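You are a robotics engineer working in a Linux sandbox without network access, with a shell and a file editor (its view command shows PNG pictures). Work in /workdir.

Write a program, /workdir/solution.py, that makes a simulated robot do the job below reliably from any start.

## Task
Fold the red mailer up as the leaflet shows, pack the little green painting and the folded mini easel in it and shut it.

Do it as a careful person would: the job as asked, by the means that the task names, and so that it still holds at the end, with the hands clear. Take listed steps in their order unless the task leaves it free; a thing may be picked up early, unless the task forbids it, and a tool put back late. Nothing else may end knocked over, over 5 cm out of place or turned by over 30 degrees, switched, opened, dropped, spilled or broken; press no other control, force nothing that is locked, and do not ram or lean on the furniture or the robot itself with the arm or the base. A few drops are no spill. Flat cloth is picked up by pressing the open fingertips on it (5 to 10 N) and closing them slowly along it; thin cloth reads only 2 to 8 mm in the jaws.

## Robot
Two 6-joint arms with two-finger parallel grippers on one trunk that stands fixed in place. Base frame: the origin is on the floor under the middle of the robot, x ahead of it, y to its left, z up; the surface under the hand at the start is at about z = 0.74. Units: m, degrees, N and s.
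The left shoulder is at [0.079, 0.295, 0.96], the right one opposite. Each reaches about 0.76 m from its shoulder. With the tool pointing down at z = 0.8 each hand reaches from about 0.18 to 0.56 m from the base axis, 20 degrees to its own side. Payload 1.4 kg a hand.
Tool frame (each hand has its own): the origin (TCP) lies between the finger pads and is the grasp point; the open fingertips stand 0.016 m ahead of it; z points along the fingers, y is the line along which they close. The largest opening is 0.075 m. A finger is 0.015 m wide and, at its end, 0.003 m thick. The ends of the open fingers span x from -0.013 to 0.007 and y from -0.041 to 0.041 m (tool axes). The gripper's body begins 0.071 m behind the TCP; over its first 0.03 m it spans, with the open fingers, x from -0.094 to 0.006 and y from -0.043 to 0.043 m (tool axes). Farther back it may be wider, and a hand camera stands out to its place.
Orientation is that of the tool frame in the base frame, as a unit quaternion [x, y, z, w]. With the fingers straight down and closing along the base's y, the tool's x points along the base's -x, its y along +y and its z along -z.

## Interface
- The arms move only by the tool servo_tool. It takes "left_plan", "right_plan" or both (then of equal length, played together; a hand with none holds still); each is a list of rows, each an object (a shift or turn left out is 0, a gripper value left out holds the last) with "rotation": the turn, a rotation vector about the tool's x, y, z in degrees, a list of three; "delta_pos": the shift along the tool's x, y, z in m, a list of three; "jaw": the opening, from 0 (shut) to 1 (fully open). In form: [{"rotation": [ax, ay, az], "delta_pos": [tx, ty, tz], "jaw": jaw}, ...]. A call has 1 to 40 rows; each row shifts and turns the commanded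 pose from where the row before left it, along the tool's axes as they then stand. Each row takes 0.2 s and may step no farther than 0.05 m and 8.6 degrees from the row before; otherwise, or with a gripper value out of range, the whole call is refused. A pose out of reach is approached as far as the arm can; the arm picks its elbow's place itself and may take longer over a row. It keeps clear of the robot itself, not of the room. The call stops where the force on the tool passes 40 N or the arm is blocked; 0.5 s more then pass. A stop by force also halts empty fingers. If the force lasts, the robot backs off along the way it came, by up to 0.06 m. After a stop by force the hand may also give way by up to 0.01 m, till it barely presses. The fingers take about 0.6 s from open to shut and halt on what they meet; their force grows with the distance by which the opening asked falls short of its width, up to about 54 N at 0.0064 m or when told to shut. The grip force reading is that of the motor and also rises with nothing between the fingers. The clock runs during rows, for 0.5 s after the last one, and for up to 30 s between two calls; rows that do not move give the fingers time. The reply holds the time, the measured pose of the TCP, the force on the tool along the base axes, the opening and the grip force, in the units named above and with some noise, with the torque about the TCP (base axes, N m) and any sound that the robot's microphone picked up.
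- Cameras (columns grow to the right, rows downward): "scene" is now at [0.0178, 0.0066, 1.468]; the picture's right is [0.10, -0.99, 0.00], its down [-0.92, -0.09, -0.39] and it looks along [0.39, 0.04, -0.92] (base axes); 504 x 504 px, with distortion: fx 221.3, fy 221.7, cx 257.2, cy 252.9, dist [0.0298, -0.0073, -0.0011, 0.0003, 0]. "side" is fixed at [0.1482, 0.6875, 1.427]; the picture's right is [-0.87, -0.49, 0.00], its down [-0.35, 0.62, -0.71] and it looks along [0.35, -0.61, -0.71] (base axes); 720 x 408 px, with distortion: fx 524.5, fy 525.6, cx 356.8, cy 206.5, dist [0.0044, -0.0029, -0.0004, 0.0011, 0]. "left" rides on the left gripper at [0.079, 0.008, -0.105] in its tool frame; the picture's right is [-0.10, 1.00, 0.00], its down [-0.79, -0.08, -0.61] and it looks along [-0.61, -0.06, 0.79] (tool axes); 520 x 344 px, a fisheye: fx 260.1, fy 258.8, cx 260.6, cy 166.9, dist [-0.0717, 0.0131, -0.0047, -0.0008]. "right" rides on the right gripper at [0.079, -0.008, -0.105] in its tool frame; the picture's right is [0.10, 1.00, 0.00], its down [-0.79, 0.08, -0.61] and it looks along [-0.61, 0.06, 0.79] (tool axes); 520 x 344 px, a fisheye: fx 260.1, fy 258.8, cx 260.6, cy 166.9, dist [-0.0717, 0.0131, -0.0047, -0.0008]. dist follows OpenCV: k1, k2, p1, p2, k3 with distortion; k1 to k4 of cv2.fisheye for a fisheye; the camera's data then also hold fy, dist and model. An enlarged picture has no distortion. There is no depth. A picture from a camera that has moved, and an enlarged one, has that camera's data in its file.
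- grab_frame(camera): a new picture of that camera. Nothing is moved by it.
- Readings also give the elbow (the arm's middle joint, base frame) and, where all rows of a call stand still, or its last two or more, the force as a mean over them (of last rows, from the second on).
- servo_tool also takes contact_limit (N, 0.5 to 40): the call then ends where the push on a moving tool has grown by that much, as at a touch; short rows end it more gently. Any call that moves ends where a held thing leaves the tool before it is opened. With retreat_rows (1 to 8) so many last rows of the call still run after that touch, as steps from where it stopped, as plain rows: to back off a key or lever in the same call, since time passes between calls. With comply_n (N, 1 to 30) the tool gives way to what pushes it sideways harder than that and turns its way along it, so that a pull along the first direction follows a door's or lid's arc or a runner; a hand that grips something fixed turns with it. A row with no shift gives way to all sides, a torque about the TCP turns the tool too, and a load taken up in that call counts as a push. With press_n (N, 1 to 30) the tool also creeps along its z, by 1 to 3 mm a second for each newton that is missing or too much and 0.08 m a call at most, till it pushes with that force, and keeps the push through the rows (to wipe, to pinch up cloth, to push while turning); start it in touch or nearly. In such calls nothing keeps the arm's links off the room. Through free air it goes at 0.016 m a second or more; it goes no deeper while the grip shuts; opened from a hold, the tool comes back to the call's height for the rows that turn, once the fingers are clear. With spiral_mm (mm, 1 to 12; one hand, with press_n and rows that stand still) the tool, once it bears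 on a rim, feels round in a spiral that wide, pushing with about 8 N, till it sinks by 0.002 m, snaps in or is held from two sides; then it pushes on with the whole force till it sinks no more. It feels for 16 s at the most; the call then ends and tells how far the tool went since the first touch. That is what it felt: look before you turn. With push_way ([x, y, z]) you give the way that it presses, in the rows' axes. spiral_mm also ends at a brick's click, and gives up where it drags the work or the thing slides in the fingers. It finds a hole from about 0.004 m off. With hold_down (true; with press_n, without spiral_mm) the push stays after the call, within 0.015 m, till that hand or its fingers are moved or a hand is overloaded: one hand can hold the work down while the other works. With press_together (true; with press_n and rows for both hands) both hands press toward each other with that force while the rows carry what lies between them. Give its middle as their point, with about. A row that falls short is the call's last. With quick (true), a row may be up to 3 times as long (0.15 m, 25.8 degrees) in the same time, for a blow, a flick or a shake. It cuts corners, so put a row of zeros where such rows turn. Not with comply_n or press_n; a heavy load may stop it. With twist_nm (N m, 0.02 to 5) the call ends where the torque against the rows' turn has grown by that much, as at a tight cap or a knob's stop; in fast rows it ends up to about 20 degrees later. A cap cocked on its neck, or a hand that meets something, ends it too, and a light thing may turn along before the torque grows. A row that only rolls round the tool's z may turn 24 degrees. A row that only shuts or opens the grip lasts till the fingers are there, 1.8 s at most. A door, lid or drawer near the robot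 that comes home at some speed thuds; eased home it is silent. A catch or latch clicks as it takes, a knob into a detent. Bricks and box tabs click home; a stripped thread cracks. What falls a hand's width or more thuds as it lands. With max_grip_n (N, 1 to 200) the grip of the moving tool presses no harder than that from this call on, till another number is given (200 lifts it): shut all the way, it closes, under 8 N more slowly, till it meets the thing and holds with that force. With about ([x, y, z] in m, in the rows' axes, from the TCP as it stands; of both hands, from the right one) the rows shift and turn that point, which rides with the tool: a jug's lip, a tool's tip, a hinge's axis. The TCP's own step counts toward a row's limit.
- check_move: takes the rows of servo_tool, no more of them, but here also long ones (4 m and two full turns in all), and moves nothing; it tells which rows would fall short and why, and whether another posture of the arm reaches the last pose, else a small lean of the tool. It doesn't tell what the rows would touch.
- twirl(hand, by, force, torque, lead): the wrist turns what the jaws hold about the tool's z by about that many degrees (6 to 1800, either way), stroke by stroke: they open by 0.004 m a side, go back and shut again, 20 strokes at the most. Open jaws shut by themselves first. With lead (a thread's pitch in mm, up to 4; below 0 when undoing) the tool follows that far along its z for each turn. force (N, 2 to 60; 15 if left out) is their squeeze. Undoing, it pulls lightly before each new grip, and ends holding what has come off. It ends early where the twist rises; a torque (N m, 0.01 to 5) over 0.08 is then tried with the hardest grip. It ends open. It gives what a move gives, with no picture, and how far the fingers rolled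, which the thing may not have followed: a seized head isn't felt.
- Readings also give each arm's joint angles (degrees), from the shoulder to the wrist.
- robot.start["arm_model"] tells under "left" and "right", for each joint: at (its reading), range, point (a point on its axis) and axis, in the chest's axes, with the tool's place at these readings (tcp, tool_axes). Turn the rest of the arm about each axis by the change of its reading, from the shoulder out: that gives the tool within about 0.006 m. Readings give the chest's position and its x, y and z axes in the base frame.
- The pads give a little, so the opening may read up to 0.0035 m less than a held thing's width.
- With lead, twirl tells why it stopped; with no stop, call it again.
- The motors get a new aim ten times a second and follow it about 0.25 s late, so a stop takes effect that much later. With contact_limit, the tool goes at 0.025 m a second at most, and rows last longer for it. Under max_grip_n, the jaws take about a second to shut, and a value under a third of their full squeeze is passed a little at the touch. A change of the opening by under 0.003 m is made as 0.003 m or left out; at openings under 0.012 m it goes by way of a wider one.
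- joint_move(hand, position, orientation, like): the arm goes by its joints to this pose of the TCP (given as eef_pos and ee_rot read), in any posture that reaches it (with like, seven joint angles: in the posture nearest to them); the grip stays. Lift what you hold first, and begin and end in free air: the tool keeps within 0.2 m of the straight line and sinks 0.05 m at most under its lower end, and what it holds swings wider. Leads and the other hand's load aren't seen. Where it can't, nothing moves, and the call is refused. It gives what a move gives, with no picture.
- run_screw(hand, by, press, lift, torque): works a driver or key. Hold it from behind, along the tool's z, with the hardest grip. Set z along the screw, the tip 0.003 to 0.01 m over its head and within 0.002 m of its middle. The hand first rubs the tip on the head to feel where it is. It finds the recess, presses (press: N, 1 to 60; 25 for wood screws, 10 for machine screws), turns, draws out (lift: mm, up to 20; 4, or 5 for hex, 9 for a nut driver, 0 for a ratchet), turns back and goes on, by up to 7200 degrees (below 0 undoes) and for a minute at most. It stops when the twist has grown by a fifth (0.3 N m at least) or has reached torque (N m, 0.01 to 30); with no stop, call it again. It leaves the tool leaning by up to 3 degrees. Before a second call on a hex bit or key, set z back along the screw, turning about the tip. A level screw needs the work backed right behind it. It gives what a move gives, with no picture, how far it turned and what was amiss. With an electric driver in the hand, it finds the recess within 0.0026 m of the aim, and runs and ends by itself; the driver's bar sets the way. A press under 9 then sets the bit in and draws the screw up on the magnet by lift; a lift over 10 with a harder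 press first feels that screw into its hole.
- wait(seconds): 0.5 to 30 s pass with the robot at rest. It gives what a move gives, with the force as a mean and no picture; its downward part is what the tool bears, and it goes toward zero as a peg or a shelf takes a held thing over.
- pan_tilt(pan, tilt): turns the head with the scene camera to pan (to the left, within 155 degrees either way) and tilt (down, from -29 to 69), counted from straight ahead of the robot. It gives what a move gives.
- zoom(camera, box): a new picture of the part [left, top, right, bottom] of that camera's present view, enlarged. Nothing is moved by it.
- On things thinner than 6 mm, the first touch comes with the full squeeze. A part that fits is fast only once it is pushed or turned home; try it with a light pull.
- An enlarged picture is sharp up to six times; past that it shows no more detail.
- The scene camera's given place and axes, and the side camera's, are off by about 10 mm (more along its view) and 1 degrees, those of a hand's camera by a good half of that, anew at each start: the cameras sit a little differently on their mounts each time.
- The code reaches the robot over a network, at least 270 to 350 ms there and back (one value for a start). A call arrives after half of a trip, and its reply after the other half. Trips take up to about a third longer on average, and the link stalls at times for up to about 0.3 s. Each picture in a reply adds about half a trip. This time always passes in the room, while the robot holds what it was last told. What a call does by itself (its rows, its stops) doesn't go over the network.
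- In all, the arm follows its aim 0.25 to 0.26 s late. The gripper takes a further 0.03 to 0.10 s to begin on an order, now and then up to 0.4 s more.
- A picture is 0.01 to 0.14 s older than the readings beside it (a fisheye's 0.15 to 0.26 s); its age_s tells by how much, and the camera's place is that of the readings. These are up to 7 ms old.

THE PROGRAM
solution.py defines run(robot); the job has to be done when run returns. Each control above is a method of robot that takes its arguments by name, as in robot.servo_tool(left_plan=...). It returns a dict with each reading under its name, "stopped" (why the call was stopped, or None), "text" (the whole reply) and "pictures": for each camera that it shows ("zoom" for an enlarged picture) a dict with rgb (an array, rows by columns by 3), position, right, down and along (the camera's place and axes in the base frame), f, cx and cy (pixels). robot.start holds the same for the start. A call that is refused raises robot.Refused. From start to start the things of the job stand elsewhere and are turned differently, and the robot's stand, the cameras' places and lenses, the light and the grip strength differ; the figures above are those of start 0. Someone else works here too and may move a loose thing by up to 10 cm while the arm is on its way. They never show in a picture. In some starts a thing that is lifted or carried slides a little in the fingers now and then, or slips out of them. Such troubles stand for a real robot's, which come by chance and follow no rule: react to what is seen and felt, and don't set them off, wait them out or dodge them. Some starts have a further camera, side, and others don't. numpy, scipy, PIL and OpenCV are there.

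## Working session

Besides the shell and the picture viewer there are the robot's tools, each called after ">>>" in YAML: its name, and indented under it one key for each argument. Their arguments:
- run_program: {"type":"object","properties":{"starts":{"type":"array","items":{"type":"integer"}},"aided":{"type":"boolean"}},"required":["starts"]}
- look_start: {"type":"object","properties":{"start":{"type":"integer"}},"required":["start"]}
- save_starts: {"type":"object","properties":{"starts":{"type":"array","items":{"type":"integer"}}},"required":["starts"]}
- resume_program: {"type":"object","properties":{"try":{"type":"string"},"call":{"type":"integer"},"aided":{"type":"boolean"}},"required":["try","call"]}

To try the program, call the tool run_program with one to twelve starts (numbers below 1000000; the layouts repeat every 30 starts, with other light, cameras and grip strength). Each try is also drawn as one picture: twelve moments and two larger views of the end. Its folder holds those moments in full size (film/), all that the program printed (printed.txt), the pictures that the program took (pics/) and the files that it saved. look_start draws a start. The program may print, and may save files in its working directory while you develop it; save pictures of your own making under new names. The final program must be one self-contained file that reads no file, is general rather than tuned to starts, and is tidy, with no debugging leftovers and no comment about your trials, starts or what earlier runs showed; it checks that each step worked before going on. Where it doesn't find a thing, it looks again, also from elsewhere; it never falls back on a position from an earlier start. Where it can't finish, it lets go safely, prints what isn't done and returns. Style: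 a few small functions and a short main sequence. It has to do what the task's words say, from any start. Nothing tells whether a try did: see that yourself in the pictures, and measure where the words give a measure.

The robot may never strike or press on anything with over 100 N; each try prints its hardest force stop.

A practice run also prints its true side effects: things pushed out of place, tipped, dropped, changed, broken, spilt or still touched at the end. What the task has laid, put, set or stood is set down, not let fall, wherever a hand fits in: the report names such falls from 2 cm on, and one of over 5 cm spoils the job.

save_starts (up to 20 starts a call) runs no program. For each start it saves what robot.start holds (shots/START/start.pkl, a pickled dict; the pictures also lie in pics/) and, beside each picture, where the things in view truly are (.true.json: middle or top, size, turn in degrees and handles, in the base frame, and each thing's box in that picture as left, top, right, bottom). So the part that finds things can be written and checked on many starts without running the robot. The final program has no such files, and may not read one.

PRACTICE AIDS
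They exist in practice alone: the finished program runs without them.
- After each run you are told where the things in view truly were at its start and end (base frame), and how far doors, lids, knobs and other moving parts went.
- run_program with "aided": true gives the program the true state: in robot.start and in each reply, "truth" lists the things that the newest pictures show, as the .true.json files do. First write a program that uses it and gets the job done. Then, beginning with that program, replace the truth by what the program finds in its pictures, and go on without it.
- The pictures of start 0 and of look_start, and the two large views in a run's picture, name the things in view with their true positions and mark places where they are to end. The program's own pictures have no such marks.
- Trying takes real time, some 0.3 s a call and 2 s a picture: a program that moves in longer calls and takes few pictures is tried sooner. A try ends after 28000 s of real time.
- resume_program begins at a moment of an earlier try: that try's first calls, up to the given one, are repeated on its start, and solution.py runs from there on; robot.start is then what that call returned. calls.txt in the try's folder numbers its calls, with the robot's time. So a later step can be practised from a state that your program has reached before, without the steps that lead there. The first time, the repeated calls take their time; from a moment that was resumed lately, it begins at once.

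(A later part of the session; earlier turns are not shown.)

>>> run_program:
  starts: [14]

```text
start 14: the program ran to its end; ended at 28 s after 27 calls; force stops 0; side effects: none; picture: runs/004_start14/film.png
truly, at the start (base frame, m): red mailer middle [0.397, 0.016, 0.741], turned -98.0 degrees; little green painting middle [0.405, -0.271, 0.748], turned 179.0 degrees; red mailer inside top [0.401, 0.016, 0.743], turned -98.0 degrees; folded mini easel middle [0.51, -0.235, 0.749], turned -61.0 degrees; drain hopper middle [0.335, 0.54, 0.765], turned -90.0 degrees; red mailer right inner wall middle [0.37, -0.165, 0.741], turned to 0.0 degrees (shut 90.0, open 0.0); catch beaker middle [0.335, 0.315, 0.775], turned -90.0 degrees; red mailer right wall top middle [0.375, -0.133, 0.741], turned to 0.0 degrees (shut 90.0, open 0.0); thumb nut middle [0.431, 0.315, 0.757], turned -90.0 degrees; red mailer right outer wall middle [0.38, -0.1, 0.741], turned to -0.0 degrees (shut 90.0, open 0.0); thumb nut middle [0.483, 0.315, 0.757], turned -90.0 degrees; spacer tube middle [0.529, 0.315, 0.787], turned -90.0 degrees; red mailer right back ear middle [0.465, -0.104, 0.741], turned to 0.0 degrees (shut 90.0, open 0.0); red mailer right front ear middle [0.297, -0.08, 0.741], turned to -0.0 degrees (shut 90.0, open 0.0); peg board middle [0.505, 0.315, 0.753], turned -90.0 degrees; spacer tube middle [0.579, 0.315, 0.787], turned -90.0 degrees
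truly, at the end (base frame, m): red mailer middle [0.397, 0.016, 0.741], turned -98.0 degrees; little green painting middle [0.405, -0.271, 0.748], turned 179.0 degrees; red mailer inside top [0.401, 0.016, 0.743], turned -98.0 degrees; folded mini easel middle [0.51, -0.235, 0.749], turned -61.0 degrees; red mailer front wall middle [0.312, 0.029, 0.741], turned to 0.0 degrees (shut 90.0, open 0.0); red mailer right front ear middle [0.297, -0.08, 0.741], turned to -0.0 degrees (shut 90.0, open 0.0); red mailer right outer wall middle [0.38, -0.1, 0.741], turned to -0.0 degrees (shut 90.0, open 0.0); red mailer right wall top middle [0.375, -0.133, 0.741], turned to 0.0 degrees (shut 90.0, open 0.0); drain hopper middle [0.335, 0.54, 0.765], turned -90.0 degrees; red mailer back wall middle [0.482, 0.004, 0.741], turned to -0.0 degrees (shut 90.0, open 0.0); red mailer left front ear middle [0.329, 0.137, 0.741], turned to -0.0 degrees (shut 90.0, open 0.0); red mailer right back ear middle [0.465, -0.104, 0.741], turned to 0.0 degrees (shut 90.0, open 0.0); red mailer right inner wall middle [0.37, -0.165, 0.741], turned to 0.0 degrees (shut 90.0, open 0.0); red mailer left outer wall middle [0.414, 0.133, 0.741], turned to -0.0 degrees (shut 90.0, open 0.0); red mailer left wall top middle [0.419, 0.166, 0.741], turned to 0.0 degrees (shut 90.0, open 0.0); red mailer left back ear middle [0.496, 0.113, 0.741], turned to 0.0 degrees (shut 90.0, open 0.0)
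truly, parts that move: red mailer right inner wall turns from 90 (shut) to 0 (open) degrees: 0 at the start, 0 to 0 on the way, 0 at the end; red mailer right wall top turns from 90 (shut) to 0 (open) degrees: 0 at the start, 0 to 0 on the way, 0 at the end; red mailer right outer wall turns from 90 (shut) to 0 (open) degrees: -0 at the start, -0 to -0 on the way, -0 at the end; red mailer right back ear turns from 90 (shut) to 0 (open) degrees: 0 at the start, 0 to 0 on the way, 0 at the end; red mailer right front ear turns from 90 (shut) to 0 (open) degrees: -0 at the start, -0 to -0 on the way, -0 at the end; red mailer right lid wing turns from 90 (shut) to 0 (open) degrees: 0 at the start, 0 to 0 on the way, 0 at the end; red mailer back wall turns from 90 (shut) to 0 (open) degrees: -0 at the start, -0 to -0 on the way, -0 at the end; red mailer front wall turns from 90 (shut) to 0 (open) degrees: 0 at the start, 0 to 0 on the way, 0 at the end
/workdir/runs/004_start14 ['Refused', 'start']
1.278090476989746 dict_keys(['stopped', 'text', 't', 'left_eef_pos', 'left_ee_rot', 'left_force', 'left_moment', 'left_finger_gap', 'left_grip_force', 'left_joint angles', 'left_elbow', 'right_eef_pos', 'right_ee_rot', 'right_force', 'right_moment', 'right_finger_gap', 'right_grip_force', 'right_joint angles', 'right_elbow', "left joints allow a turn about the tool's z of", 'chest position', 'chest axes', 'head pan, tilt', 'pictures']) dict_keys([]) t: 1.7
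left_eef_pos: [0.3686, 0.562, 0.9502]
left_ee_rot: [-0.014, 1.0, 0.011, 0.008]
left_force: [-
2.2876617908477783 3.0 [0.3666, 0.5617, 0.9501] [-0.011, 1.0, 0.009, 0.004] [-0.5, -0.2, 0.7]
3.1076743602752686 4.3 [0.3664, 0.5616, 0.949] [-0.011, 1.0, 0.008, 0.003] [0.2, -0.6, 1.1]
3.919497013092041 5.5 [0.3658, 0.5608, 0.9468] [-0.01, 1.0, 0.006, 0.001] [-0.3, -0.3, 1.0]
5.580371379852295 6.7 [0.3656, 0.5604, 0.9445] [-0.01, 1.0, 0.006, 0.0] [0.8, 0.5, 1.1]
6.384834051132202 8.0 [0.3658, 0.5605, 0.9443] [-0.01, 1.0, 0.006, 0.001] [0.3, 0.3, 1.9]
7.17206072807312 9.3 [0.3657, 0.5605, 0.9443] [-0.01, 1.0, 0.006, 0.001] [-0.4, 0.6, 0.8]
7.976166486740112 10.5 [0.3657, 0.5605, 0.9442] [-0.01, 1.0, 0.006, 0.0] [0.0, 0.3, 0.9]
9.409218549728394 11.8 [0.3657, 0.5605, 0.9441] [-0.01, 1.0, 0.006, 0.0] [0.1, 0.2, 1.2]
left hand would fall short: row 1 (row 1: joint 4 at its end (1 is at the shoulder); short by 0.458 m and 0.0 degrees; no clear posture reaches the last pose from here)
ref it found no way there; nothing moved
[0.332, -0.0198, 1.0178] [-0.209, 0.677, 0.673, 0.213] [20.3, 11.3, 0.0, 136.3, -57.0, 20.7, 54.8]
ref it found no way there; nothing moved
ref it found no way there; nothing moved
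[0.3313, -0.0196, 1.0193] [-0.211, 0.676, 0.673, 0.214] [20.4, 11.0, 0.0, 136.4, -57.0, 20.7, 54.7]
ref it found no way there; nothing moved
28.917348384857178
```

```bash
cd /workdir; ls runs/004_start14/pics; cat > dev/mont.py <<'E'
import sys,cv2,numpy as np,glob
def mont(files,cols,out='/workdir/tmp/a.png',w=None):
    I=[cv2.imread(f) for f in files]
    if w: I=[cv2.resize(i,(w,int(i.shape[0]*w/i.shape[1])),interpolation=cv2.INTER_AREA) for i in I]
    H=max(i.shape[0] for i in I);W=max(i.shape[1] for i in I)
    rows=(len(I)+cols-1)//cols
    M=np.zeros((H*rows,W*cols,3),np.uint8)
    for k,(i,f) in enumerate(zip(I,files)):
        cv2.putText(i,f.split('/')[-1][:-4],(3,14),0,.5,(0,255,255))
        M[k//cols*H:k//cols*H+i.shape[0],k%cols*W:k%cols*W+i.shape[1]]=i
    cv2.imwrite(out,M)
if __name__=='__main__':
    mont(sys.argv[3:],int(sys.argv[1]),w=int(sys.argv[2]))
E
python3 dev/mont.py 2 0 runs/004_start14/pics/0[12]*.png
```

```text
000_left.json
000_left.png
000_right.json
000_right.png
000_scene.json
000_scene.png
000_side.json
000_side.png
015_scene.json
015_scene.png
020_zoom.json
020_zoom.png
023_right.json
023_right.png
029_zoom.json
029_zoom.png
031_right.json
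031_right.png
```

View /workdir/tmp/a.png

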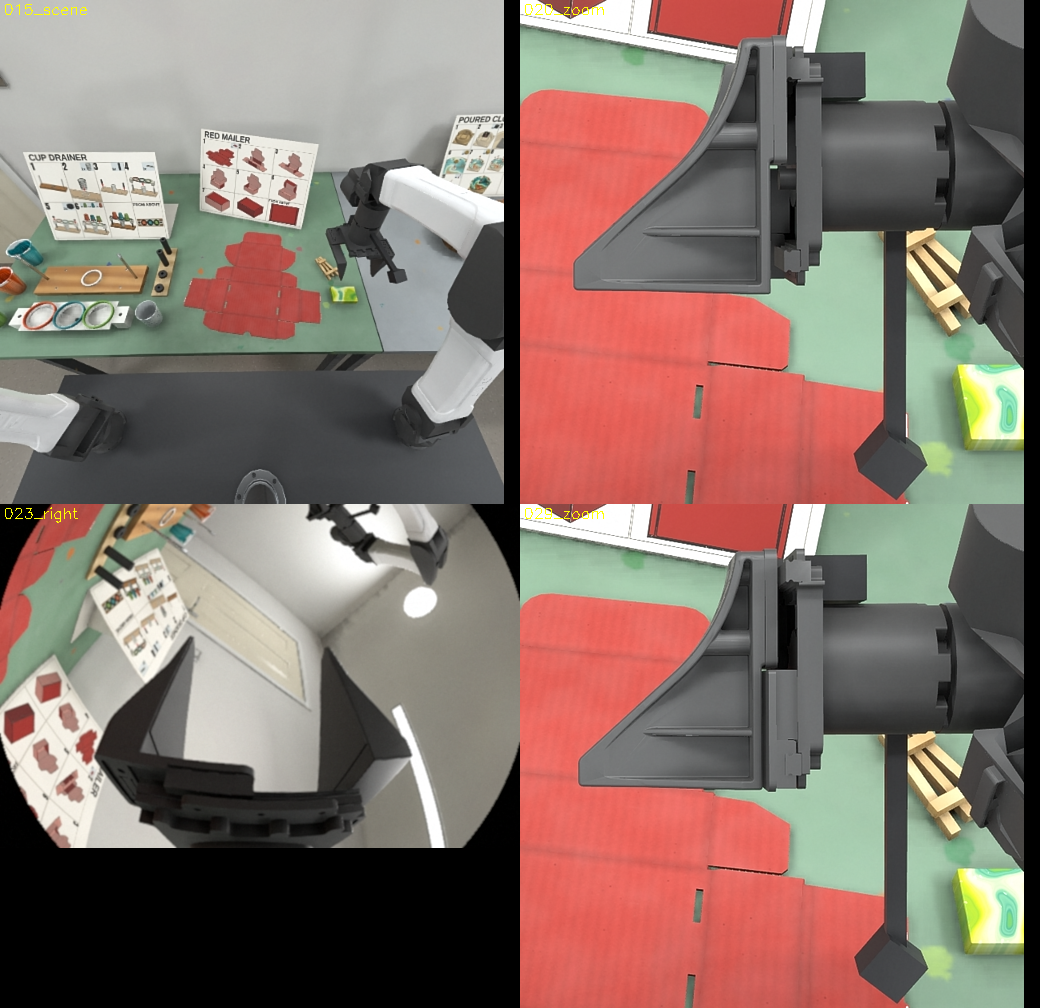

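```bash
cd /workdir; cat > dev/base.py <<'E'
import numpy as np, cv2, pickle, time
from scipy.spatial.transform import Rotation as Rot
np.set_printoptions(precision=4,suppress=True,linewidth=200)
HANDS=('left','right')
def unit(v):
    v=np.asarray(v,float);return v/np.linalg.norm(v)
def rotv(w):
    return cv2.Rodrigues(np.asarray(w,float))[0]
def logr(R):
    return Rot.from_matrix(R).as_rotvec()
def turn(axis,deg):
    return rotv(unit(axis)*np.radians(deg))
def pose(R=np.eye(3),p=(0,0,0)):
    T=np.eye(4);T[:3,:3]=R;T[:3,3]=p;return T
def inv(T):
    return pose(T[:3,:3].T,-T[:3,:3].T@T[:3,3])
def apply(T,P):
    return np.asarray(P,float)@T[:3,:3].T+T[:3,3]
def frame(z,x):
    z=unit(z);x=np.array(x,float);x=unit(x-z*(x@z))
    return np.stack([x,np.cross(z,x),z],1)
class Kin:
    def __init__(s,m,chest=(0,0,0.96)):
        k=[0,1,3,4,5,6]
        s.q0=np.radians(np.array(m['at'])[k]);s.lim=np.radians(np.array(m['range'])[k])
        s.pt=np.array(m['point'])[k]+chest;s.ax=np.array([unit(a) for a in np.array(m['axis'])[k]])
        s.T0=pose(Rot.from_matrix(np.array(m['tool_axes']).T).as_matrix(),np.array(m['tcp'])+chest)
    def chain(s,q):
        R=np.eye(3);p=np.zeros(3);A=[];P=[]
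        for a,c,d in zip(s.ax,s.pt,q-s.q0):
            A.append(R@a);P.append(R@c+p)
            r=rotv(a*d);p=p+R@(c-r@c);R=R@r
        return pose(R,p)@s.T0,np.array(A),np.array(P)
    def fk(s,q): return s.chain(q)[0]
    def jac(s,q):
        T,A,P=s.chain(q)
        return T,np.vstack([np.cross(A,T[:3,3]-P).T,A.T])
    def ik(s,G,q=None,n=40):
        q=np.radians([0,30,120,30,90,0.]) if q is None else q.copy()
        for i in range(n):
            T,J=s.jac(q)
            e=np.r_[G[:3,3]-T[:3,3],0.2*logr(G[:3,:3]@T[:3,:3].T)]
            if np.abs(e).max()<2e-5:break
            J[3:]*=0.2
            d=np.linalg.solve(J.T@J+1e-5*np.eye(6),J.T@e)
            q=np.clip(q+d*min(1,0.4/np.abs(d).max()),s.lim[:,0],s.lim[:,1])
        return q,np.linalg.norm(e)
def read_pose(r,h):
    return pose(Rot.from_quat(r[h+'_ee_rot']).as_matrix(),r[h+'_eef_pos'])
def read_q(r,h):
    return np.radians(np.array(r[h+'_joint angles'])[[0,1,3,4,5,6]])
def cam_pose(p):
    return pose(Rot.from_matrix(np.stack([p['right'],p['down'],p['along']],1)).as_matrix(),p['position'])
def project(p,C):
    C=np.atleast_2d(C);z=np.maximum(C[:,2],1e-3);x=C[:,0]/z;y=C[:,1]/z;r2=x*x+y*y
    k=p.get('dist')
    if p.get('model')=='fisheye':
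        r=np.sqrt(r2)+1e-12;t=np.arctan(r);t2=t*t
        g=t*(1+t2*(k[0]+t2*(k[1]+t2*(k[2]+t2*k[3]))))/r;x,y=x*g,y*g
    elif k is not None:
        g=1+r2*(k[0]+r2*(k[1]+r2*k[4]))
        x,y=x*g+2*k[2]*x*y+k[3]*(r2+2*x*x),y*g+k[2]*(r2+2*y*y)+2*k[3]*x*y
    return np.stack([x*p['f']+p['cx'],y*p.get('fy',p['f'])+p['cy']],1)
def rays(p,uv):
    uv=np.asarray(uv,float).reshape(-1,1,2)
    K=np.array([[p['f'],0,p['cx']],[0,p.get('fy',p['f']),p['cy']],[0,0,1]])
    if p.get('model')=='fisheye': n=cv2.fisheye.undistortPoints(uv,K,np.array(p['dist']))
    else: n=cv2.undistortPoints(uv,K,np.array(p.get('dist',np.zeros(5))))
    n=n.reshape(-1,2);return np.c_[n,np.ones(len(n))]
def truth_of(r):
    t=r.get('truth') or []
    if isinstance(t,dict): t=t.get('things',t)
    return {x['name']:x for x in t}
def true_box(T):
    m=T['red mailer'];return pose(turn([0,0,1],m['yaw']),[m['centre'][0],m['centre'][1],0.74])
E
cat > dev/rig0.py <<'E'
class Rig:
    def __init__(s,robot):
        s.robot=robot;s.last=robot.start
        s.kin={h:Kin(robot.start['arm_model'][h]) for h in HANDS}
        s.cmd={h:read_pose(s.last,h) for h in HANDS}
    def jump(s,h,G):
        s.last=s.robot.joint_move(hand=h,position=G[:3,3].tolist(),orientation=Rot.from_matrix(G[:3,:3]).as_quat().tolist())
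        s.cmd[h]=G.copy()
    def move(s,goals,step=0.03,deg=8,jaw={},hold=0,**kw):
        goals={h:(g if isinstance(g,list) else [g]) for h,g in goals.items()}
        rows={h:[] for h in goals}
        for k in range(max(map(len,goals.values()))):
            seg={h:(s.cmd[h],g[min(k,len(g)-1)]) for h,g in goals.items()}
            n=max(max(np.linalg.norm(b[:3,3]-a[:3,3])/step,np.degrees(np.linalg.norm(logr(a[:3,:3].T@b[:3,:3])))/deg) for a,b in seg.values())
            n=max(1,int(np.ceil(n-1e-6)))
            for h,(a,b) in seg.items():
                w=logr(a[:3,:3].T@b[:3,:3])/n
                for i in range(n):
                    R=a[:3,:3]@rotv(w*i)
                    row={'delta_pos':(R.T@(b[:3,3]-a[:3,3])/n).tolist(),'rotation':np.degrees(w).tolist()}
                    if h in jaw: row['jaw']=jaw[h]
                    rows[h].append(row)
                s.cmd[h]=b.copy()
        for h in rows: rows[h]+=[{'delta_pos':[0,0,0]}]*hold
        N=len(next(iter(rows.values())))
        for i in range(0,N,40):
            s.last=s.robot.servo_tool(**{h+'_plan':r[i:i+40] for h,r in rows.items()},**kw)
            if s.last['stopped']:
                print('STOP',s.last['stopped'])
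                for h in rows: s.cmd[h]=read_pose(s.last,h)
                break
        return s.last
E
cat > dev/e1.py <<'E'
def run(robot):
    g=Rig(robot);T=truth_of(robot.start);B=true_box(T)
    rng=np.random.default_rng(1);D=[]
    park={h:pose(frame([0,0,-1],[-1,-0.6*s,0]),[0.28,0.45*s,1.0]) for h,s in zip(HANDS,(1,-1))}
    for h in HANDS: g.jump(h,park[h])
    robot.pan_tilt(pan=5,tilt=60)
    r=robot.grab_frame(camera='scene');sc=r['pictures']['scene'];print(r.keys())
    uv=project(sc,apply(inv(cam_pose(sc))@B,[[-.24,-.14,0],[.24,-.14,0],[.2,.3,0],[-.2,.3,0]]))
    z=robot.zoom(camera='scene',box=[*uv.min(0),*uv.max(0)])
    for h,sg in zip(HANDS,(1,-1)):
        n=0
        while n<22:
            p=apply(B,[rng.uniform(-.13,.13),rng.uniform(-.08,.2),rng.uniform(.07,.14)])
            R=turn([0,0,1],rng.uniform(-100,100))@frame([0,0,-1],[-1,0,0])
            R=rotv(np.r_[rng.uniform(-.6,.6,2),0])@R
            G=pose(R,p);q,e=g.kin[h].ik(G)
            c=apply(G,[.079,0,-.105]);d=R@unit([-.4,0,.9]);hit=apply(inv(B),c+d*(0.74-c[2])/d[2])
            if e>1e-3 or np.min(np.abs(q[:,None]-g.kin[h].lim))<0.15 or d[2]>-.6 or np.hypot(hit[0],hit[1]-.06)>.13: continue
            r=g.move({h:G},step=.04,hold=1)
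            dT=inv(G)@read_pose(r,h)
            if n<6: print(h,dT[:3,3]*1000,np.degrees(logr(dT[:3,:3])),r[h+'_force'])
            pic=robot.grab_frame(camera=h)
            D.append(dict(h=h,G=G,r=r,pic=pic['pictures'][h],truth=truth_of(pic)));n+=1
        g.jump(h,park[h])
    pickle.dump(dict(D=D,start=robot.start,sc=sc,z=z),open('data.pkl','wb'))
E
cat dev/base.py dev/rig0.py dev/e1.py > solution.py
```

```text
(no output)
```

>>> run_program:
  starts: [29]
  aided: true

```text
start 29: the program ran to its end; ended at 144 s after 95 calls; force stops 0; side effects: none; picture: runs/005_start29/film.png
truly, at the start (base frame, m): red mailer middle [0.443, -0.004, 0.741], turned -86.0 degrees; little green painting middle [0.659, -0.191, 0.748], turned 83.0 degrees; red mailer inside top [0.447, -0.003, 0.743], turned -86.0 degrees; folded mini easel middle [0.664, -0.301, 0.749], turned -21.0 degrees; red mailer right inner wall middle [0.455, -0.186, 0.741], turned to 0.0 degrees (shut 90.0, open 0.0); red mailer right front ear middle [0.366, -0.119, 0.741], turned to -0.0 degrees (shut 90.0, open 0.0); red mailer right wall top middle [0.453, -0.154, 0.741], turned to 0.0 degrees (shut 90.0, open 0.0); red mailer right outer wall middle [0.451, -0.121, 0.741], turned to -0.0 degrees (shut 90.0, open 0.0); red mailer left front ear middle [0.351, 0.1, 0.741], turned to -0.0 degrees (shut 90.0, open 0.0); red mailer front wall middle [0.358, -0.009, 0.741], turned to 0.0 degrees (shut 90.0, open 0.0); red mailer right back ear middle [0.535, -0.107, 0.741], turned to 0.0 degrees (shut 90.0, open 0.0); red mailer left outer wall middle [0.435, 0.114, 0.741], turned to -0.0 degrees (shut 90.0, open 0.0); red mailer left wall top middle [0.433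, 0.147, 0.741], turned to 0.0 degrees (shut 90.0, open 0.0); red mailer left inner wall middle [0.431, 0.179, 0.741], turned to 0.0 degrees (shut 90.0, open 0.0); red mailer back wall middle [0.529, 0.002, 0.741], turned to -0.0 degrees (shut 90.0, open 0.0); red mailer right lid wing middle [0.621, -0.091, 0.741], turned to 0.0 degrees (shut 90.0, open 0.0)
truly, at the end (base frame, m): red mailer middle [0.443, -0.004, 0.741], turned -86.0 degrees; little green painting middle [0.659, -0.191, 0.748], turned 83.0 degrees; red mailer inside top [0.447, -0.003, 0.743], turned -86.0 degrees; folded mini easel middle [0.664, -0.301, 0.749], turned -21.0 degrees; catch beaker middle [0.435, 0.365, 0.775], turned -90.0 degrees; drain hopper middle [0.435, 0.59, 0.765], turned -90.0 degrees; thumb nut middle [0.531, 0.365, 0.757], turned -90.0 degrees; thumb nut middle [0.583, 0.365, 0.757], turned -90.0 degrees; red mailer left inner wall middle [0.431, 0.179, 0.741], turned to 0.0 degrees (shut 90.0, open 0.0); red mailer right inner wall middle [0.455, -0.186, 0.741], turned to 0.0 degrees (shut 90.0, open 0.0); spacer tube middle [0.629, 0.365, 0.787], turned -90.0 degrees; peg board middle [0.605, 0.365, 0.753], turned -90.0 degrees; red mailer left wall top middle [0.433, 0.147, 0.741], turned to 0.0 degrees (shut 90.0, open 0.0); red mailer right front ear middle [0.366, -0.119, 0.741], turned to -0.0 degrees (shut 90.0, open 0.0); red mailer right wall top middle [0.453, -0.154, 0.741], turned to 0.0 degrees (shut 90.0, open 0.0); red mailer left front ear middle [0.351, 0.1, 0.741], turned to -0.0 degrees (shut 90.0, open 0.0)
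truly, parts that move: red mailer right inner wall turns from 90 (shut) to 0 (open) degrees: 0 at the start, 0 to 0 on the way, 0 at the end; red mailer right front ear turns from 90 (shut) to 0 (open) degrees: -0 at the start, -0 to -0 on the way, -0 at the end; red mailer right wall top turns from 90 (shut) to 0 (open) degrees: 0 at the start, 0 to 0 on the way, 0 at the end; red mailer right outer wall turns from 90 (shut) to 0 (open) degrees: -0 at the start, -0 to -0 on the way, -0 at the end; red mailer left front ear turns from 90 (shut) to 0 (open) degrees: -0 at the start, -0 to -0 on the way, -0 at the end; red mailer front wall turns from 90 (shut) to 0 (open) degrees: 0 at the start, 0 to 0 on the way, 0 at the end; red mailer right back ear turns from 90 (shut) to 0 (open) degrees: 0 at the start, 0 to 0 on the way, 0 at the end; red mailer left outer wall turns from 90 (shut) to 0 (open) degrees: -0 at the start, -0 to -0 on the way, -0 at the end
dict_keys(['stopped', 'text', 'taken', 'truth', 'pictures'])
left [-0.6246  1.3493 -1.5359] [-0.1364 -0.5428  0.7193] [-0.3, -0.1, 1.3]
left [134.5319  95.6372 -48.0819] [-10.1673  -6.1112 159.3777] [3.8, -1.1, -0.5]
left [-110.2516   44.5563  -37.3754] [  16.4093    0.0615 -135.8195] [-1.1, 0.3, -1.1]
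left [-17.0997 -51.7437 -20.1492] [-20.0165  15.4689 -61.2897] [-2.1, 0.3, -0.7]
left [-44.0702 -81.9203 -43.6144] [ -3.4175  23.585  -62.8661] [-0.4, 0.4, 0.4]
left [  9.8265 -67.5934 -14.2857] [-30.8096  15.5076 -28.681 ] [0.3, -0.1, -0.1]
right [ 1.5008  0.0889 -1.356 ] [-0.7744  0.5569 -0.797 ] [-4.6, -3.6, -0.7]
right [ 1.7482 -1.2875  2.0668] [0.6818 0.3335 0.9055] [2.4, 1.8, -0.2]
right [-0.1211  3.9327  1.2299] [-0.8399  0.2577  0.4369] [1.4, 2.4, 0.9]
right [-1.0364 -1.0201  1.1969] [ 0.5007 -0.3116 -0.8114] [1.0, 1.3, 0.0]
right [-1.0839 -4.9355  1.8418] [ 1.3204 -0.3144 -0.6663] [3.1, 1.2, -0.8]
right [ 1.6539  4.3808 -2.5354] [-1.2391  0.5594 -0.5957] [-3.1, -3.0, -0.1]
```

```bash
cd /workdir; python3 dev/mont.py 3 0 $(ls runs/005_start29/pics/*_left.png | sed -n 2,4p) $(ls runs/005_start29/pics/*_right.png | sed -n 2,7p)
```

```text
(no output)
```

View /workdir/tmp/a.png

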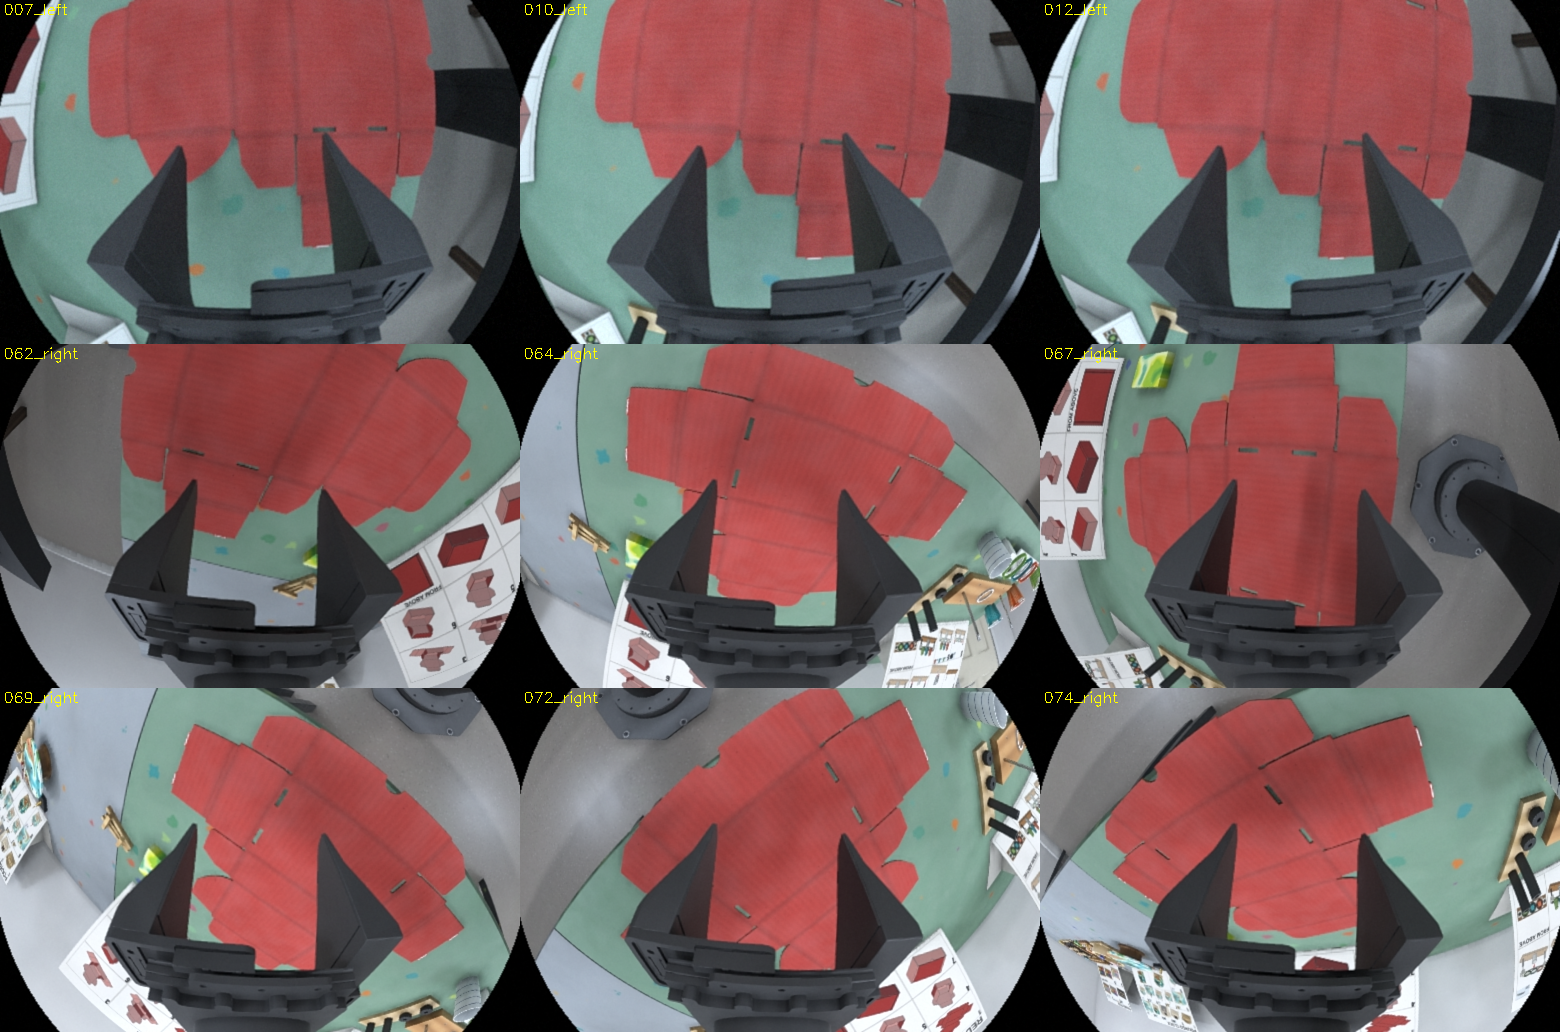

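```bash
cd /workdir; cat > dev/vis0.py <<'E'
from scipy.optimize import least_squares
HALF=[(0,278),(50.5,278),(58.9,276.3),(66.1,271.6),(70.8,264.4),(72.5,256),(72.5,225),(77.5,225),(77.5,218),(127,201),(127,165),(117,148),(106,134),(92,122),(77.5,117),
 (85,113.5),(112,112),(137,98),(137,63),(134,59.5),(137,57.3),(147.2,57.3),(147.2,53.5),(210.5,50.5),(210.5,-50.5),(147.2,-53.5),(147.2,-57.3),(137,-57.3),(134,-59.5),(137,-63),(137,-98),(112,-112),(85,-113.5),(85,-115.5),(10.5,-115.5),(7.4,-108),(0,-105)]
def outline(half=HALF,gap=4):
    H=np.array(half,float);V=np.vstack([H,H[-2::-1]*[-1,1]]);P=[];N=[];I=[]
    for k,(a,b) in enumerate(zip(V[:-1],V[1:])):
        L=np.linalg.norm(b-a)
        if L<7.5: continue
        t=(b-a)/L
        for s in np.linspace(3,L-3,max(1,int(L/gap))): P.append([*(a+t*s),0]);N.append([-t[1],t[0],0]);I.append(min(k,len(V)-2-k))
    return np.array(P)/1000,np.array(N),np.array(I)
def redness(rgb):
    f=rgb.astype(np.float32);return (f[...,0]-f[...,1])
def sample(img,uv):
    return cv2.remap(img,uv[...,0].astype('f4'),uv[...,1].astype('f4'),cv2.INTER_LINEAR,borderMode=cv2.BORDER_REPLICATE)
def edge_matches(pic,C,reach,O):
    P,N,I=O;P=P.copy()
    facing=np.sum((C[:3,3]-P)*N,1)>0
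    P[:,2]=np.where(facing,0.0,0.0028)
    W=inv(C);uv=project(pic,apply(W,P));t=project(pic,apply(W,P+1e-4*np.cross(N,[0,0,1])))-uv
    n=np.stack([t[:,1],-t[:,0]],1);n/=np.linalg.norm(n,axis=1)[:,None]+1e-12
    n*=np.sign(np.sum(n*(project(pic,apply(W,P+1e-4*N))-uv),1))[:,None]
    s=np.arange(-reach-3,reach+3.01,0.5)
    rgb=pic['rgb'].astype('f4');H,Wd=rgb.shape[:2]
    c=sample(rgb,uv[:,None]+n[:,None]*s[None,:,None])
    r=(c[...,0]-c[...,1])/(c[...,0]+c[...,1]+10)
    d=r[:,4:-8]-r[:,8:-4];k=d.argmax(1);i=np.arange(len(k))
    inn=r[i,k];out=r[i,k+12]
    seg=r[i[:,None],k[:,None]+np.arange(13)]
    off=s[k]+0.5*(np.clip((seg-out[:,None])/(inn-out+1e-6)[:,None],0,1).sum(1)-0.5)
    ok=(inn>0.25)&(out<0.08)&(c[i,k+12,1]>1.35*c[i,k,1])&(uv[:,0]>4)&(uv[:,0]<Wd-5)&(uv[:,1]>4)&(uv[:,1]<H-5)&(apply(W,P)[:,2]>0.02)
    return P[ok],(uv+n*off[:,None])[ok],n[ok],I[ok],N[ok]
def wiggle(x): return pose(rotv(x[3:6]),x[:3])
def fit_cam(pic,C,O=outline()):
    for reach in (30,20,10,5,3):
        P,uv,n,I,N=edge_matches(pic,C,reach,O)
        f=lambda x:np.sum((project(pic,apply(inv(C@wiggle(x)),P))-uv)*n,1)
        s=least_squares(lambda x:np.r_[f(x),x*10],np.zeros(6),loss='soft_l1',f_scale=reach/10)
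        C=C@wiggle(s.x)
    return C,s.fun[:-6],(P,uv,n,I,N)
E
cat > an1.py <<'E'
exec(open('dev/base.py').read());exec(open('dev/vis0.py').read())
import sys
d=pickle.load(open(sys.argv[1]+'/data.pkl','rb'));B=true_box(truth_of(d['start']))
np.set_printoptions(precision=1)
kin={h:Kin(d['start']['arm_model'][h]) for h in HANDS}
for e in d['D']:
    C0=inv(B)@cam_pose(e['pic']);C,res,m=fit_cam(e['pic'],C0)
    e['C']=C;e['m']=m
    Tr=read_pose(e['r'],e['h']);X=inv(Tr)@cam_pose(e['pic'])
    Tt=B@C@inv(X);F=kin[e['h']].fk(read_q(e['r'],e['h']))
    print(e['h'][0],len(res),'%.2f'%np.median(np.abs(res)),np.degrees(read_q(e['r'],e['h'])).round().astype(int),(Tt[:3,3]-Tr[:3,3])*1000,np.degrees(logr(Tt[:3,:3]@Tr[:3,:3].T)),(F[:3,3]-Tr[:3,3])*1000)
pickle.dump(d,open(sys.argv[1]+'/fit.pkl','wb'))
E
python3 an1.py runs/005_start29 | awk 'NR<6 || NR>20'
```

```text
l 157 0.11 [ 14  52  62  59  68 107] [-2.5  9.9 -9.4] [0.1 4.6 3.8] [ 0.1 -0.2  0.1]
l 147 0.11 [ 15  49  69  54  68 117] [ -3.   10.5 -11.3] [0.3 4.7 4. ] [0. 0. 0.]
l 146 0.15 [ 15  49  69  54  68 117] [ -3.1  10.1 -11.2] [0.3 4.7 4. ] [-0.5 -0.1 -0.1]
l 147 0.13 [ 15  49  69  54  68 117] [ -3.2   9.3 -10.7] [0.2 4.6 3.8] [0.  0.4 0.2]
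l 202 0.13 [15 49 65 58 59 96] [ 0.8 10.3 -9.4] [0.7 5.1 4. ] [-0.2 -0.3 -0.1]
l 150 0.13 [ 23  34 102   1  50  46] [  9.7   5.4 -12.4] [0.8 6.2 2.8] [0.3 0.2 0.2]
l 160 0.13 [ 38  28 114   4  49  79] [  7.3   7.5 -16.4] [2.8 5.4 2.7] [-0.3 -0.  -0. ]
r 217 0.13 [ 34  54  50  75 100 106] [-3.4 -0.9  5. ] [-1.  2.  1.] [ 0.4 -0.1  0.6]
r 238 0.13 [34 42 73 59 91 19] [ -6.8 -12.5   6.2] [-0.4  2.3  0.4] [ 0.5 -0.   0.1]
r 173 0.14 [ 53  45  83  54 122 -33] [ -0.4 -15.3   5.7] [-1.4  3.4  0.2] [ 0.1 -0.2  0.4]
r 250 0.14 [ 44  49  62  76 113  21] [-5.8 -8.8  6.3] [-0.6  2.4  0.7] [-0.2  0.1 -0.2]
r 191 0.12 [30 35 96 36 72 69] [-6.1 -9.   5.6] [-1.   1.7  0.7] [ 0.4 -0.4  0.2]
r 206 0.14 [ 51  67  34  73 103  82] [-6.8 -8.2  0.8] [-1.6  1.4  1.2] [ 0.1 -0.2  0. ]
r 270 0.19 [ 25  63  38  68  85 -72] [ -2.6 -17.4   2.7] [0.2 3.6 0.6] [-0.1  0.2  0.1]
r 237 0.15 [ 37  33  96  23 111  86] [-9.1 -4.7 -4.4] [-1.8  1.9  1.4] [ 0.4 -0.   0.3]
r 254 0.13 [ 29  32  97  24  79 -15] [ -7.8 -16.4  -0.3] [-0.1  2.6  1.2] [ 0.1 -0.2  0.1]
r 279 0.12 [ 35  35  82  50 102  33] [ -9.2 -10.2   2.9] [-0.4  2.1  1.1] [-0.2 -0.8 -0.4]
r 237 0.14 [ 24  30 105  13  77  54] [-10.1  -9.6  -0.8] [-0.6  1.8  1. ] [ 0.2 -0.1  0.7]
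r 203 0.10 [29 42 89 36 60 98] [ 1.2 -9.8  7.1] [-1.3  1.5  0.2] [-0.2 -0.1 -0.7]
r 222 0.11 [ 37  53  63  59  77 -38] [ -0.9 -21.2   4.4] [-0.5  3.3  0.5] [0.1 0.  0.2]
r 233 0.14 [ 26  47  72  41  92 -12] [ -9.3 -13.8   0.9] [0.2 2.9 1.3] [ 0.1 -0.5 -0.1]
r 189 0.15 [25 47 69 64 98 92] [-3.9  0.3  5.5] [-0.5  2.4  1. ] [-0.2 -0.5 -0.3]
r 208 0.16 [25 38 94 40 60 31] [ -3.4 -13.6   8.2] [ 0.1  1.8 -0. ] [-0.   0.2  0.3]
r 178 0.12 [ 42  56  57  58  82 -49] [  1.  -20.1   4.2] [-1.1  3.4  0.9] [ 0.2 -0.6 -0.4]
r 252 0.13 [23 53 64 71 82 43] [-2.9 -5.4 10.4] [0.3 1.7 0.5] [ 0.2 -0.   0.5]
r 226 0.15 [35 55 59 43 78 -7] [ -6.  -20.    0.7] [-0.6  2.6  0.8] [ 0.2 -0.1 -0.1]
r 243 0.13 [21 45 68 69 78 49] [-3.1 -5.6  9.3] [0.2 1.4 0.5] [-0.4 -0.2  0.2]
r 231 0.13 [49 39 80 47 99 85] [-7.5 -9.4  0.7] [-2.   1.6  1.3] [ 0.3 -0.7 -0.5]
r 262 0.14 [ 31  26 106  23  74 -19] [ -6.7 -18.   -0.5] [-0.1  2.7  1.1] [-0.1 -0.1 -0.2]
numpy/_core/fromnumeric.py:3860: RuntimeWarning: Mean of empty slice.
  return _methods._mean(a, axis=axis, dtype=dtype,
numpy/_core/_methods.py:144: RuntimeWarning: invalid value encountered in scalar divide
  ret = ret.dtype.type(ret / rcount)
```

```bash
cd /workdir; cat > an2.py <<'E'
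exec(open('dev/base.py').read());exec(open('dev/vis0.py').read())
import sys
d=pickle.load(open(sys.argv[1]+'/fit.pkl','rb'));B=true_box(truth_of(d['start']))
np.set_printoptions(precision=2)
h=sys.argv[2]
kin=Kin(d['start']['arm_model'][h])
E=[e for e in d['D'] if e['h']==h and len(e['m'][0])>100]
X=inv(read_pose(d['start'],h))@cam_pose(d['start']['pictures'][h])
def grav(q):
    T,A,P=kin.chain(q)
    ms=[(1,1.4,(P[1]+P[2])/2),(2,1.0,(P[2]+P[3])/2),(3,.45,P[4]),(4,.4,P[5]),(5,.7,apply(T,[-.04,0,-.095]))]
    return np.array([sum(A[j]@np.cross(c-P[j],[0,0,-9.8*m]) for k,m,c in ms if k>=j) for j in range(6)])
for e in E:
    q=read_q(e['r'],h);q,_=kin.ik(cam_pose(e['pic'])@inv(X),q);e['q']=q;e['g']=grav(q)
    qc,_=kin.ik(e['G'],q);e['lag']=qc-q
qm=np.mean([e['q'] for e in E],0);gm=np.mean([e['g'] for e in E],0)
def run(feats,show=False):
    def res(x):
        o=[]
        for e in E:
            dq=x[12:18].copy()
            for i,f in enumerate(feats): dq+=x[18+6*i:24+6*i]*f(e)
            T=wiggle(x[6:12])@inv(B)@kin.fk(e['q']+dq);M=e['C']@inv(wiggle(x[:6]))@inv(X)
            o.append(np.r_[(M[:3,3]-T[:3,3])*1000,np.degrees(logr(M[:3,:3]@T[:3,:3].T))*3])
        return np.array(o)
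    n=18+6*len(feats)
    s=least_squares(lambda x:np.r_[res(x).ravel(),x*np.r_[[30]*3,[10]*3,500,500,500,500,500,50,[3]*(n-12)]],np.zeros(n))
    r=res(s.x);print('rms',np.sqrt((r**2).mean(0)))
    print(' mount',s.x[:3]*1000,np.degrees(s.x[3:6]),'base',s.x[6:9]*1000,np.degrees(s.x[9:12]));print(np.degrees(s.x[12:].reshape(-1,6)))
    if show:
        for e,a in zip(E,r):
            J=kin.jac(e['q'])[1];print(a,np.degrees(np.linalg.solve(J,np.r_[B[:3,:3]@a[:3]/1000,B[:3,:3]@np.radians(a[3:]/3)])),np.degrees(e['lag']),e['g'][3:])
run([],True)
run([lambda e:e['g']])
run([lambda e:e['q']-qm])
run([lambda e:np.sign(e['lag'])])
run([lambda e:e['g'],lambda e:np.sign(e['lag'])])
run([lambda e:e['g'],lambda e:np.tanh(e['g']/.05)])
E
python3 an2.py runs/005_start29 right
```

```text
rms [0.78 0.82 0.77 0.57 0.65 0.75]
 mount [  0.74   0.18 -13.17] [-0.71  0.38  0.6 ] base [-2.15  3.88 -1.94] [ 0.1  -0.12  1.25]
[[-1.31  0.59 -0.02  2.35 -0.91 -0.99]]
[-0.86 -0.62  1.3   0.28  1.17  0.77] [ 0.02 -0.48  0.62 -0.46 -0.29 -0.25] [-0.14  0.58 -0.88  0.77  0.25  0.49] [ 0.17 -0.08 -0.  ]
[ 0.71  0.4  -0.23  0.13 -0.6  -1.06] [-0.05  0.06 -0.06  0.07  0.22  0.28] [-0.02 -0.22 -0.22 -0.22 -0.58 -0.72] [ 0.32 -0.01 -0.  ]
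[ 1.04  1.62 -1.23 -0.14  0.41 -0.99] [-0.32  0.23 -0.18 -0.12 -0.13  0.01] [ 0.1  -0.28  0.15 -0.49  0.41 -0.53] [ 0.09 -0.34  0.01]
[-0.54  0.93 -0.91  1.01  0.31 -0.02] [ 0.02 -0.03  0.2  -0.48  0.13  0.05] [-0.05 -0.03 -0.24  0.35 -0.57  0.64] [-0.07 -0.23  0.01]
[-0.69 -1.35 -0.83 -0.19 -0.97  0.83] [ 0.25  0.09 -0.09  0.22  0.25 -0.09] [-0.08 -0.44  0.54 -1.08 -0.74  0.64] [ 0.55  0.21 -0.01]
[-0.33 -0.15 -1.01  0.39  0.25  0.89] [ 0.04 -0.4   1.03 -0.84  0.01 -0.26] [-0.09 -0.11  0.64 -0.28  0.38  0.51] [ 0.35 -0.12 -0.  ]
[ 0.45 -1.69  0.63  0.05  0.73 -1.19] [-0.03 -1.06  1.9  -0.98 -0.14  0.4 ] [ 0.08 -0.36  0.94 -0.14 -0.48 -0.55] [0.51 0.03 0.  ]
[ 0.61 -0.61 -0.79 -0.54 -0.13  1.41] [-0.13 -0.06  0.23 -0.2  -0.33 -0.54] [ 0.05 -0.51  0.31  0.44  0.47  0.63] [ 0.95 -0.18 -0.01]
[-1.18 -0.07  1.04 -0.01 -0.06 -0.45] [ 0.17 -0.03 -0.22  0.2   0.16  0.28] [-0.    0.22 -0.16  0.66 -0.48 -0.75] [ 0.93  0.1  -0.  ]
[0.87 0.28 0.26 0.31 0.42 0.07] [-0.15 -0.22  0.31 -0.28 -0.1  -0.15] [ 0.02  0.65 -0.86  0.89  0.22  0.39] [ 0.54 -0.12  0.  ]
[ 0.05 -0.44 -0.82 -0.41 -0.44  0.62] [ 0.02  0.14 -0.13  0.22 -0.02 -0.21] [-0.07 -0.17 -0.07 -0.57 -0.62  0.38] [ 1.05  0.14 -0.01]
[ 0.27  0.87  0.41  0.45 -1.   -0.22] [ 0.02 -0.01 -0.28  0.29  0.38  0.01] [-0.06  0.38 -0.28  0.79 -0.64  0.42] [ 0.56  0.33 -0.  ]
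[ 1.48 -0.13 -0.12 -0.5  -0.55 -0.75] [-0.13  0.02  0.01  0.19  0.07  0.12] [ 0.23 -0.05 -0.61  0.26  0.35 -0.66] [ 0.33  0.12 -0.  ]
[-0.4  -0.34  0.08 -0.66  0.39  0.24] [-0.02  0.09 -0.23  0.28 -0.23 -0.02] [ 0.06 -0.22 -0.19 -0.31  0.33  0.66] [ 0.75 -0.02  0.  ]
[-1.02 -0.3   0.49 -0.7   1.03  0.53] [-0.02  0.11 -0.28  0.24 -0.4  -0.2 ] [-0.05 -0.27  0.   -0.16 -0.48  0.44] [ 0.16 -0.06  0.  ]
[-0.14  1.17  0.77  0.53 -0.48 -0.8 ] [ 0.02 -0.1  -0.12 -0.03  0.25  0.29] [-0.01  0.56 -0.49  0.29 -0.76 -1.11] [ 0.4   0.32 -0.01]
[-0.27  0.38  1.17 -0.37 -1.   -0.28] [ 0.06  0.5  -1.21  1.    0.21  0.12] [ 0.24  0.03  0.2  -0.51  0.56 -0.64] [0.44 0.06 0.  ]
[-0.68  1.02 -0.13  0.91  0.25  0.24] [ 0.05 -0.01 -0.03 -0.27  0.03 -0.02] [-0.04 -0.07 -0.37 -0.15 -0.54  0.2 ] [-0.06  0.1  -0.  ]
[ 1.15  0.45  1.   -0.3  -0.96 -0.95] [-0.05  0.12 -0.52  0.62  0.31  0.17] [ 0.08  0.46 -0.58 -0.28 -0.61 -0.46] [ 0.81  0.12 -0.  ]
[-0.61  0.85 -0.59  1.54  0.16  0.29] [ 0.08 -0.23  0.43 -0.71  0.1  -0.01] [-0.13 -0.1  -0.18  0.29 -0.46  0.35] [ 0.08  0.15 -0.  ]
[ 0.7  -0.81 -0.88 -0.35 -0.69  1.2 ] [ 0.01  0.04  0.09  0.05 -0.01 -0.41] [-0.08  0.16  0.13 -0.7   0.54  0.11] [ 0.57 -0.08 -0.01]
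[-1.15 -0.5  -0.09 -0.08 -0.15 -0.4 ] [ 0.21  0.02 -0.02 -0.04  0.17  0.31] [ 0.18 -0.29  0.05  0.37 -0.33 -0.75] [ 0.86  0.15 -0.  ]
rms [0.78 0.68 0.69 0.47 0.54 0.67]
 mount [  0.66  -1.2  -11.68] [-0.73  0.37  0.58] base [-1.79  3.34 -0.79] [ 0.12 -0.11  1.22]
[[-1.33  0.74 -0.15  2.4  -0.96 -1.02]
 [ 0.   -0.   -0.05  0.63  0.69 12.52]]
rms [0.72 0.73 0.7  0.47 0.52 0.5 ]
 mount [  0.59  -0.57 -12.44] [-0.73  0.38  0.58] base [-1.44  2.84 -1.12] [ 0.12 -0.13  1.21]
[[-1.32  0.88 -0.61  2.66 -0.94 -1.04]
 [-0.34 -0.32 -0.26 -0.68 -0.41 -0.23]]
rms [0.75 0.74 0.55 0.51 0.65 0.43]
 mount [  0.24   0.43 -13.17] [-0.69  0.52  0.43] base [-2.29  4.1  -2.11] [ 0.11 -0.12  1.29]
[[-1.31  0.5   0.11  2.29 -0.9  -0.69]
 [-0.05 -0.05  0.03 -0.05 -0.04 -0.18]]
rms [0.77 0.6  0.49 0.44 0.52 0.38]
 mount [  0.22  -0.81 -11.81] [-0.7   0.49  0.43] base [-1.85  3.46 -0.6 ] [ 0.11 -0.13  1.28]
[[-1.32  0.82 -0.67  2.26 -0.94 -0.73]
 [-0.   -0.02  0.09  0.44  0.77  6.63]
 [-0.04 -0.05  0.03 -0.05  0.   -0.17]]
rms [0.77 0.66 0.68 0.45 0.55 0.65]
 mount [  0.77  -1.22 -11.61] [-0.78  0.36  0.62] base [-1.84  3.41 -0.65] [ 0.11 -0.11  1.21]
[[-1.33  0.39 -0.05  2.36 -0.96 -1.06]
 [-0.   -0.01 -0.05  0.53 -0.09 -0.16]
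 [-0.    0.39 -0.05  0.09  0.16  0.89]]
```

```bash
cd /workdir; cat > dev/e2.py <<'E'
def run(robot):
    g=Rig(robot)
    park={h:pose(frame([0,0,-1],[-1,-0.6*s,0]),[0.28,0.45*s,1.0]) for h,s in zip(HANDS,(1,-1))}
    for h in HANDS: g.jump(h,park[h])
    robot.pan_tilt(pan=0,tilt=55)
    sc=robot.grab_frame(camera='scene')['pictures']['scene'];D=[]
    P=np.array([0.42,0.0,1.1]);al=unit(P-sc['position']);z=unit(np.cross(al,[0,0,-1]));up=np.cross(al,z);z=unit(z+0.8*up)
    print(al,z,up)
    for jaw in (1,0):
        robot.servo_tool(right_plan=[{'jaw':jaw}])
        for x in (-al,np.cross(al,z),-np.cross(al,z)):
            try: g.jump('right',pose(frame(z,x),P))
            except robot.Refused as e:
                print('ref',e);continue
            r=robot.wait(seconds=1)
            c=project(sc,apply(inv(cam_pose(sc))@g.cmd['right'],[[-.03,0,-.06]]))[0]
            p=robot.zoom(camera='scene',box=[c[0]-48,c[1]-48,c[0]+48,c[1]+48])['pictures']['zoom']
            D.append((r,p))
            if jaw==0:
                c=project(sc,apply(inv(cam_pose(sc))@g.cmd['right'],[[-.03,0,-.14]]))[0]
                p=robot.zoom(camera='scene',box=[c[0]-98,c[1]-98,c[0]+98,c[1]+98])['pictures']['zoom']
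                D.append((r,p))
    pickle.dump(D,open('data.pkl','wb'))
E
cat dev/base.py dev/rig0.py dev/e2.py > solution.py
```

```text
(no output)
```

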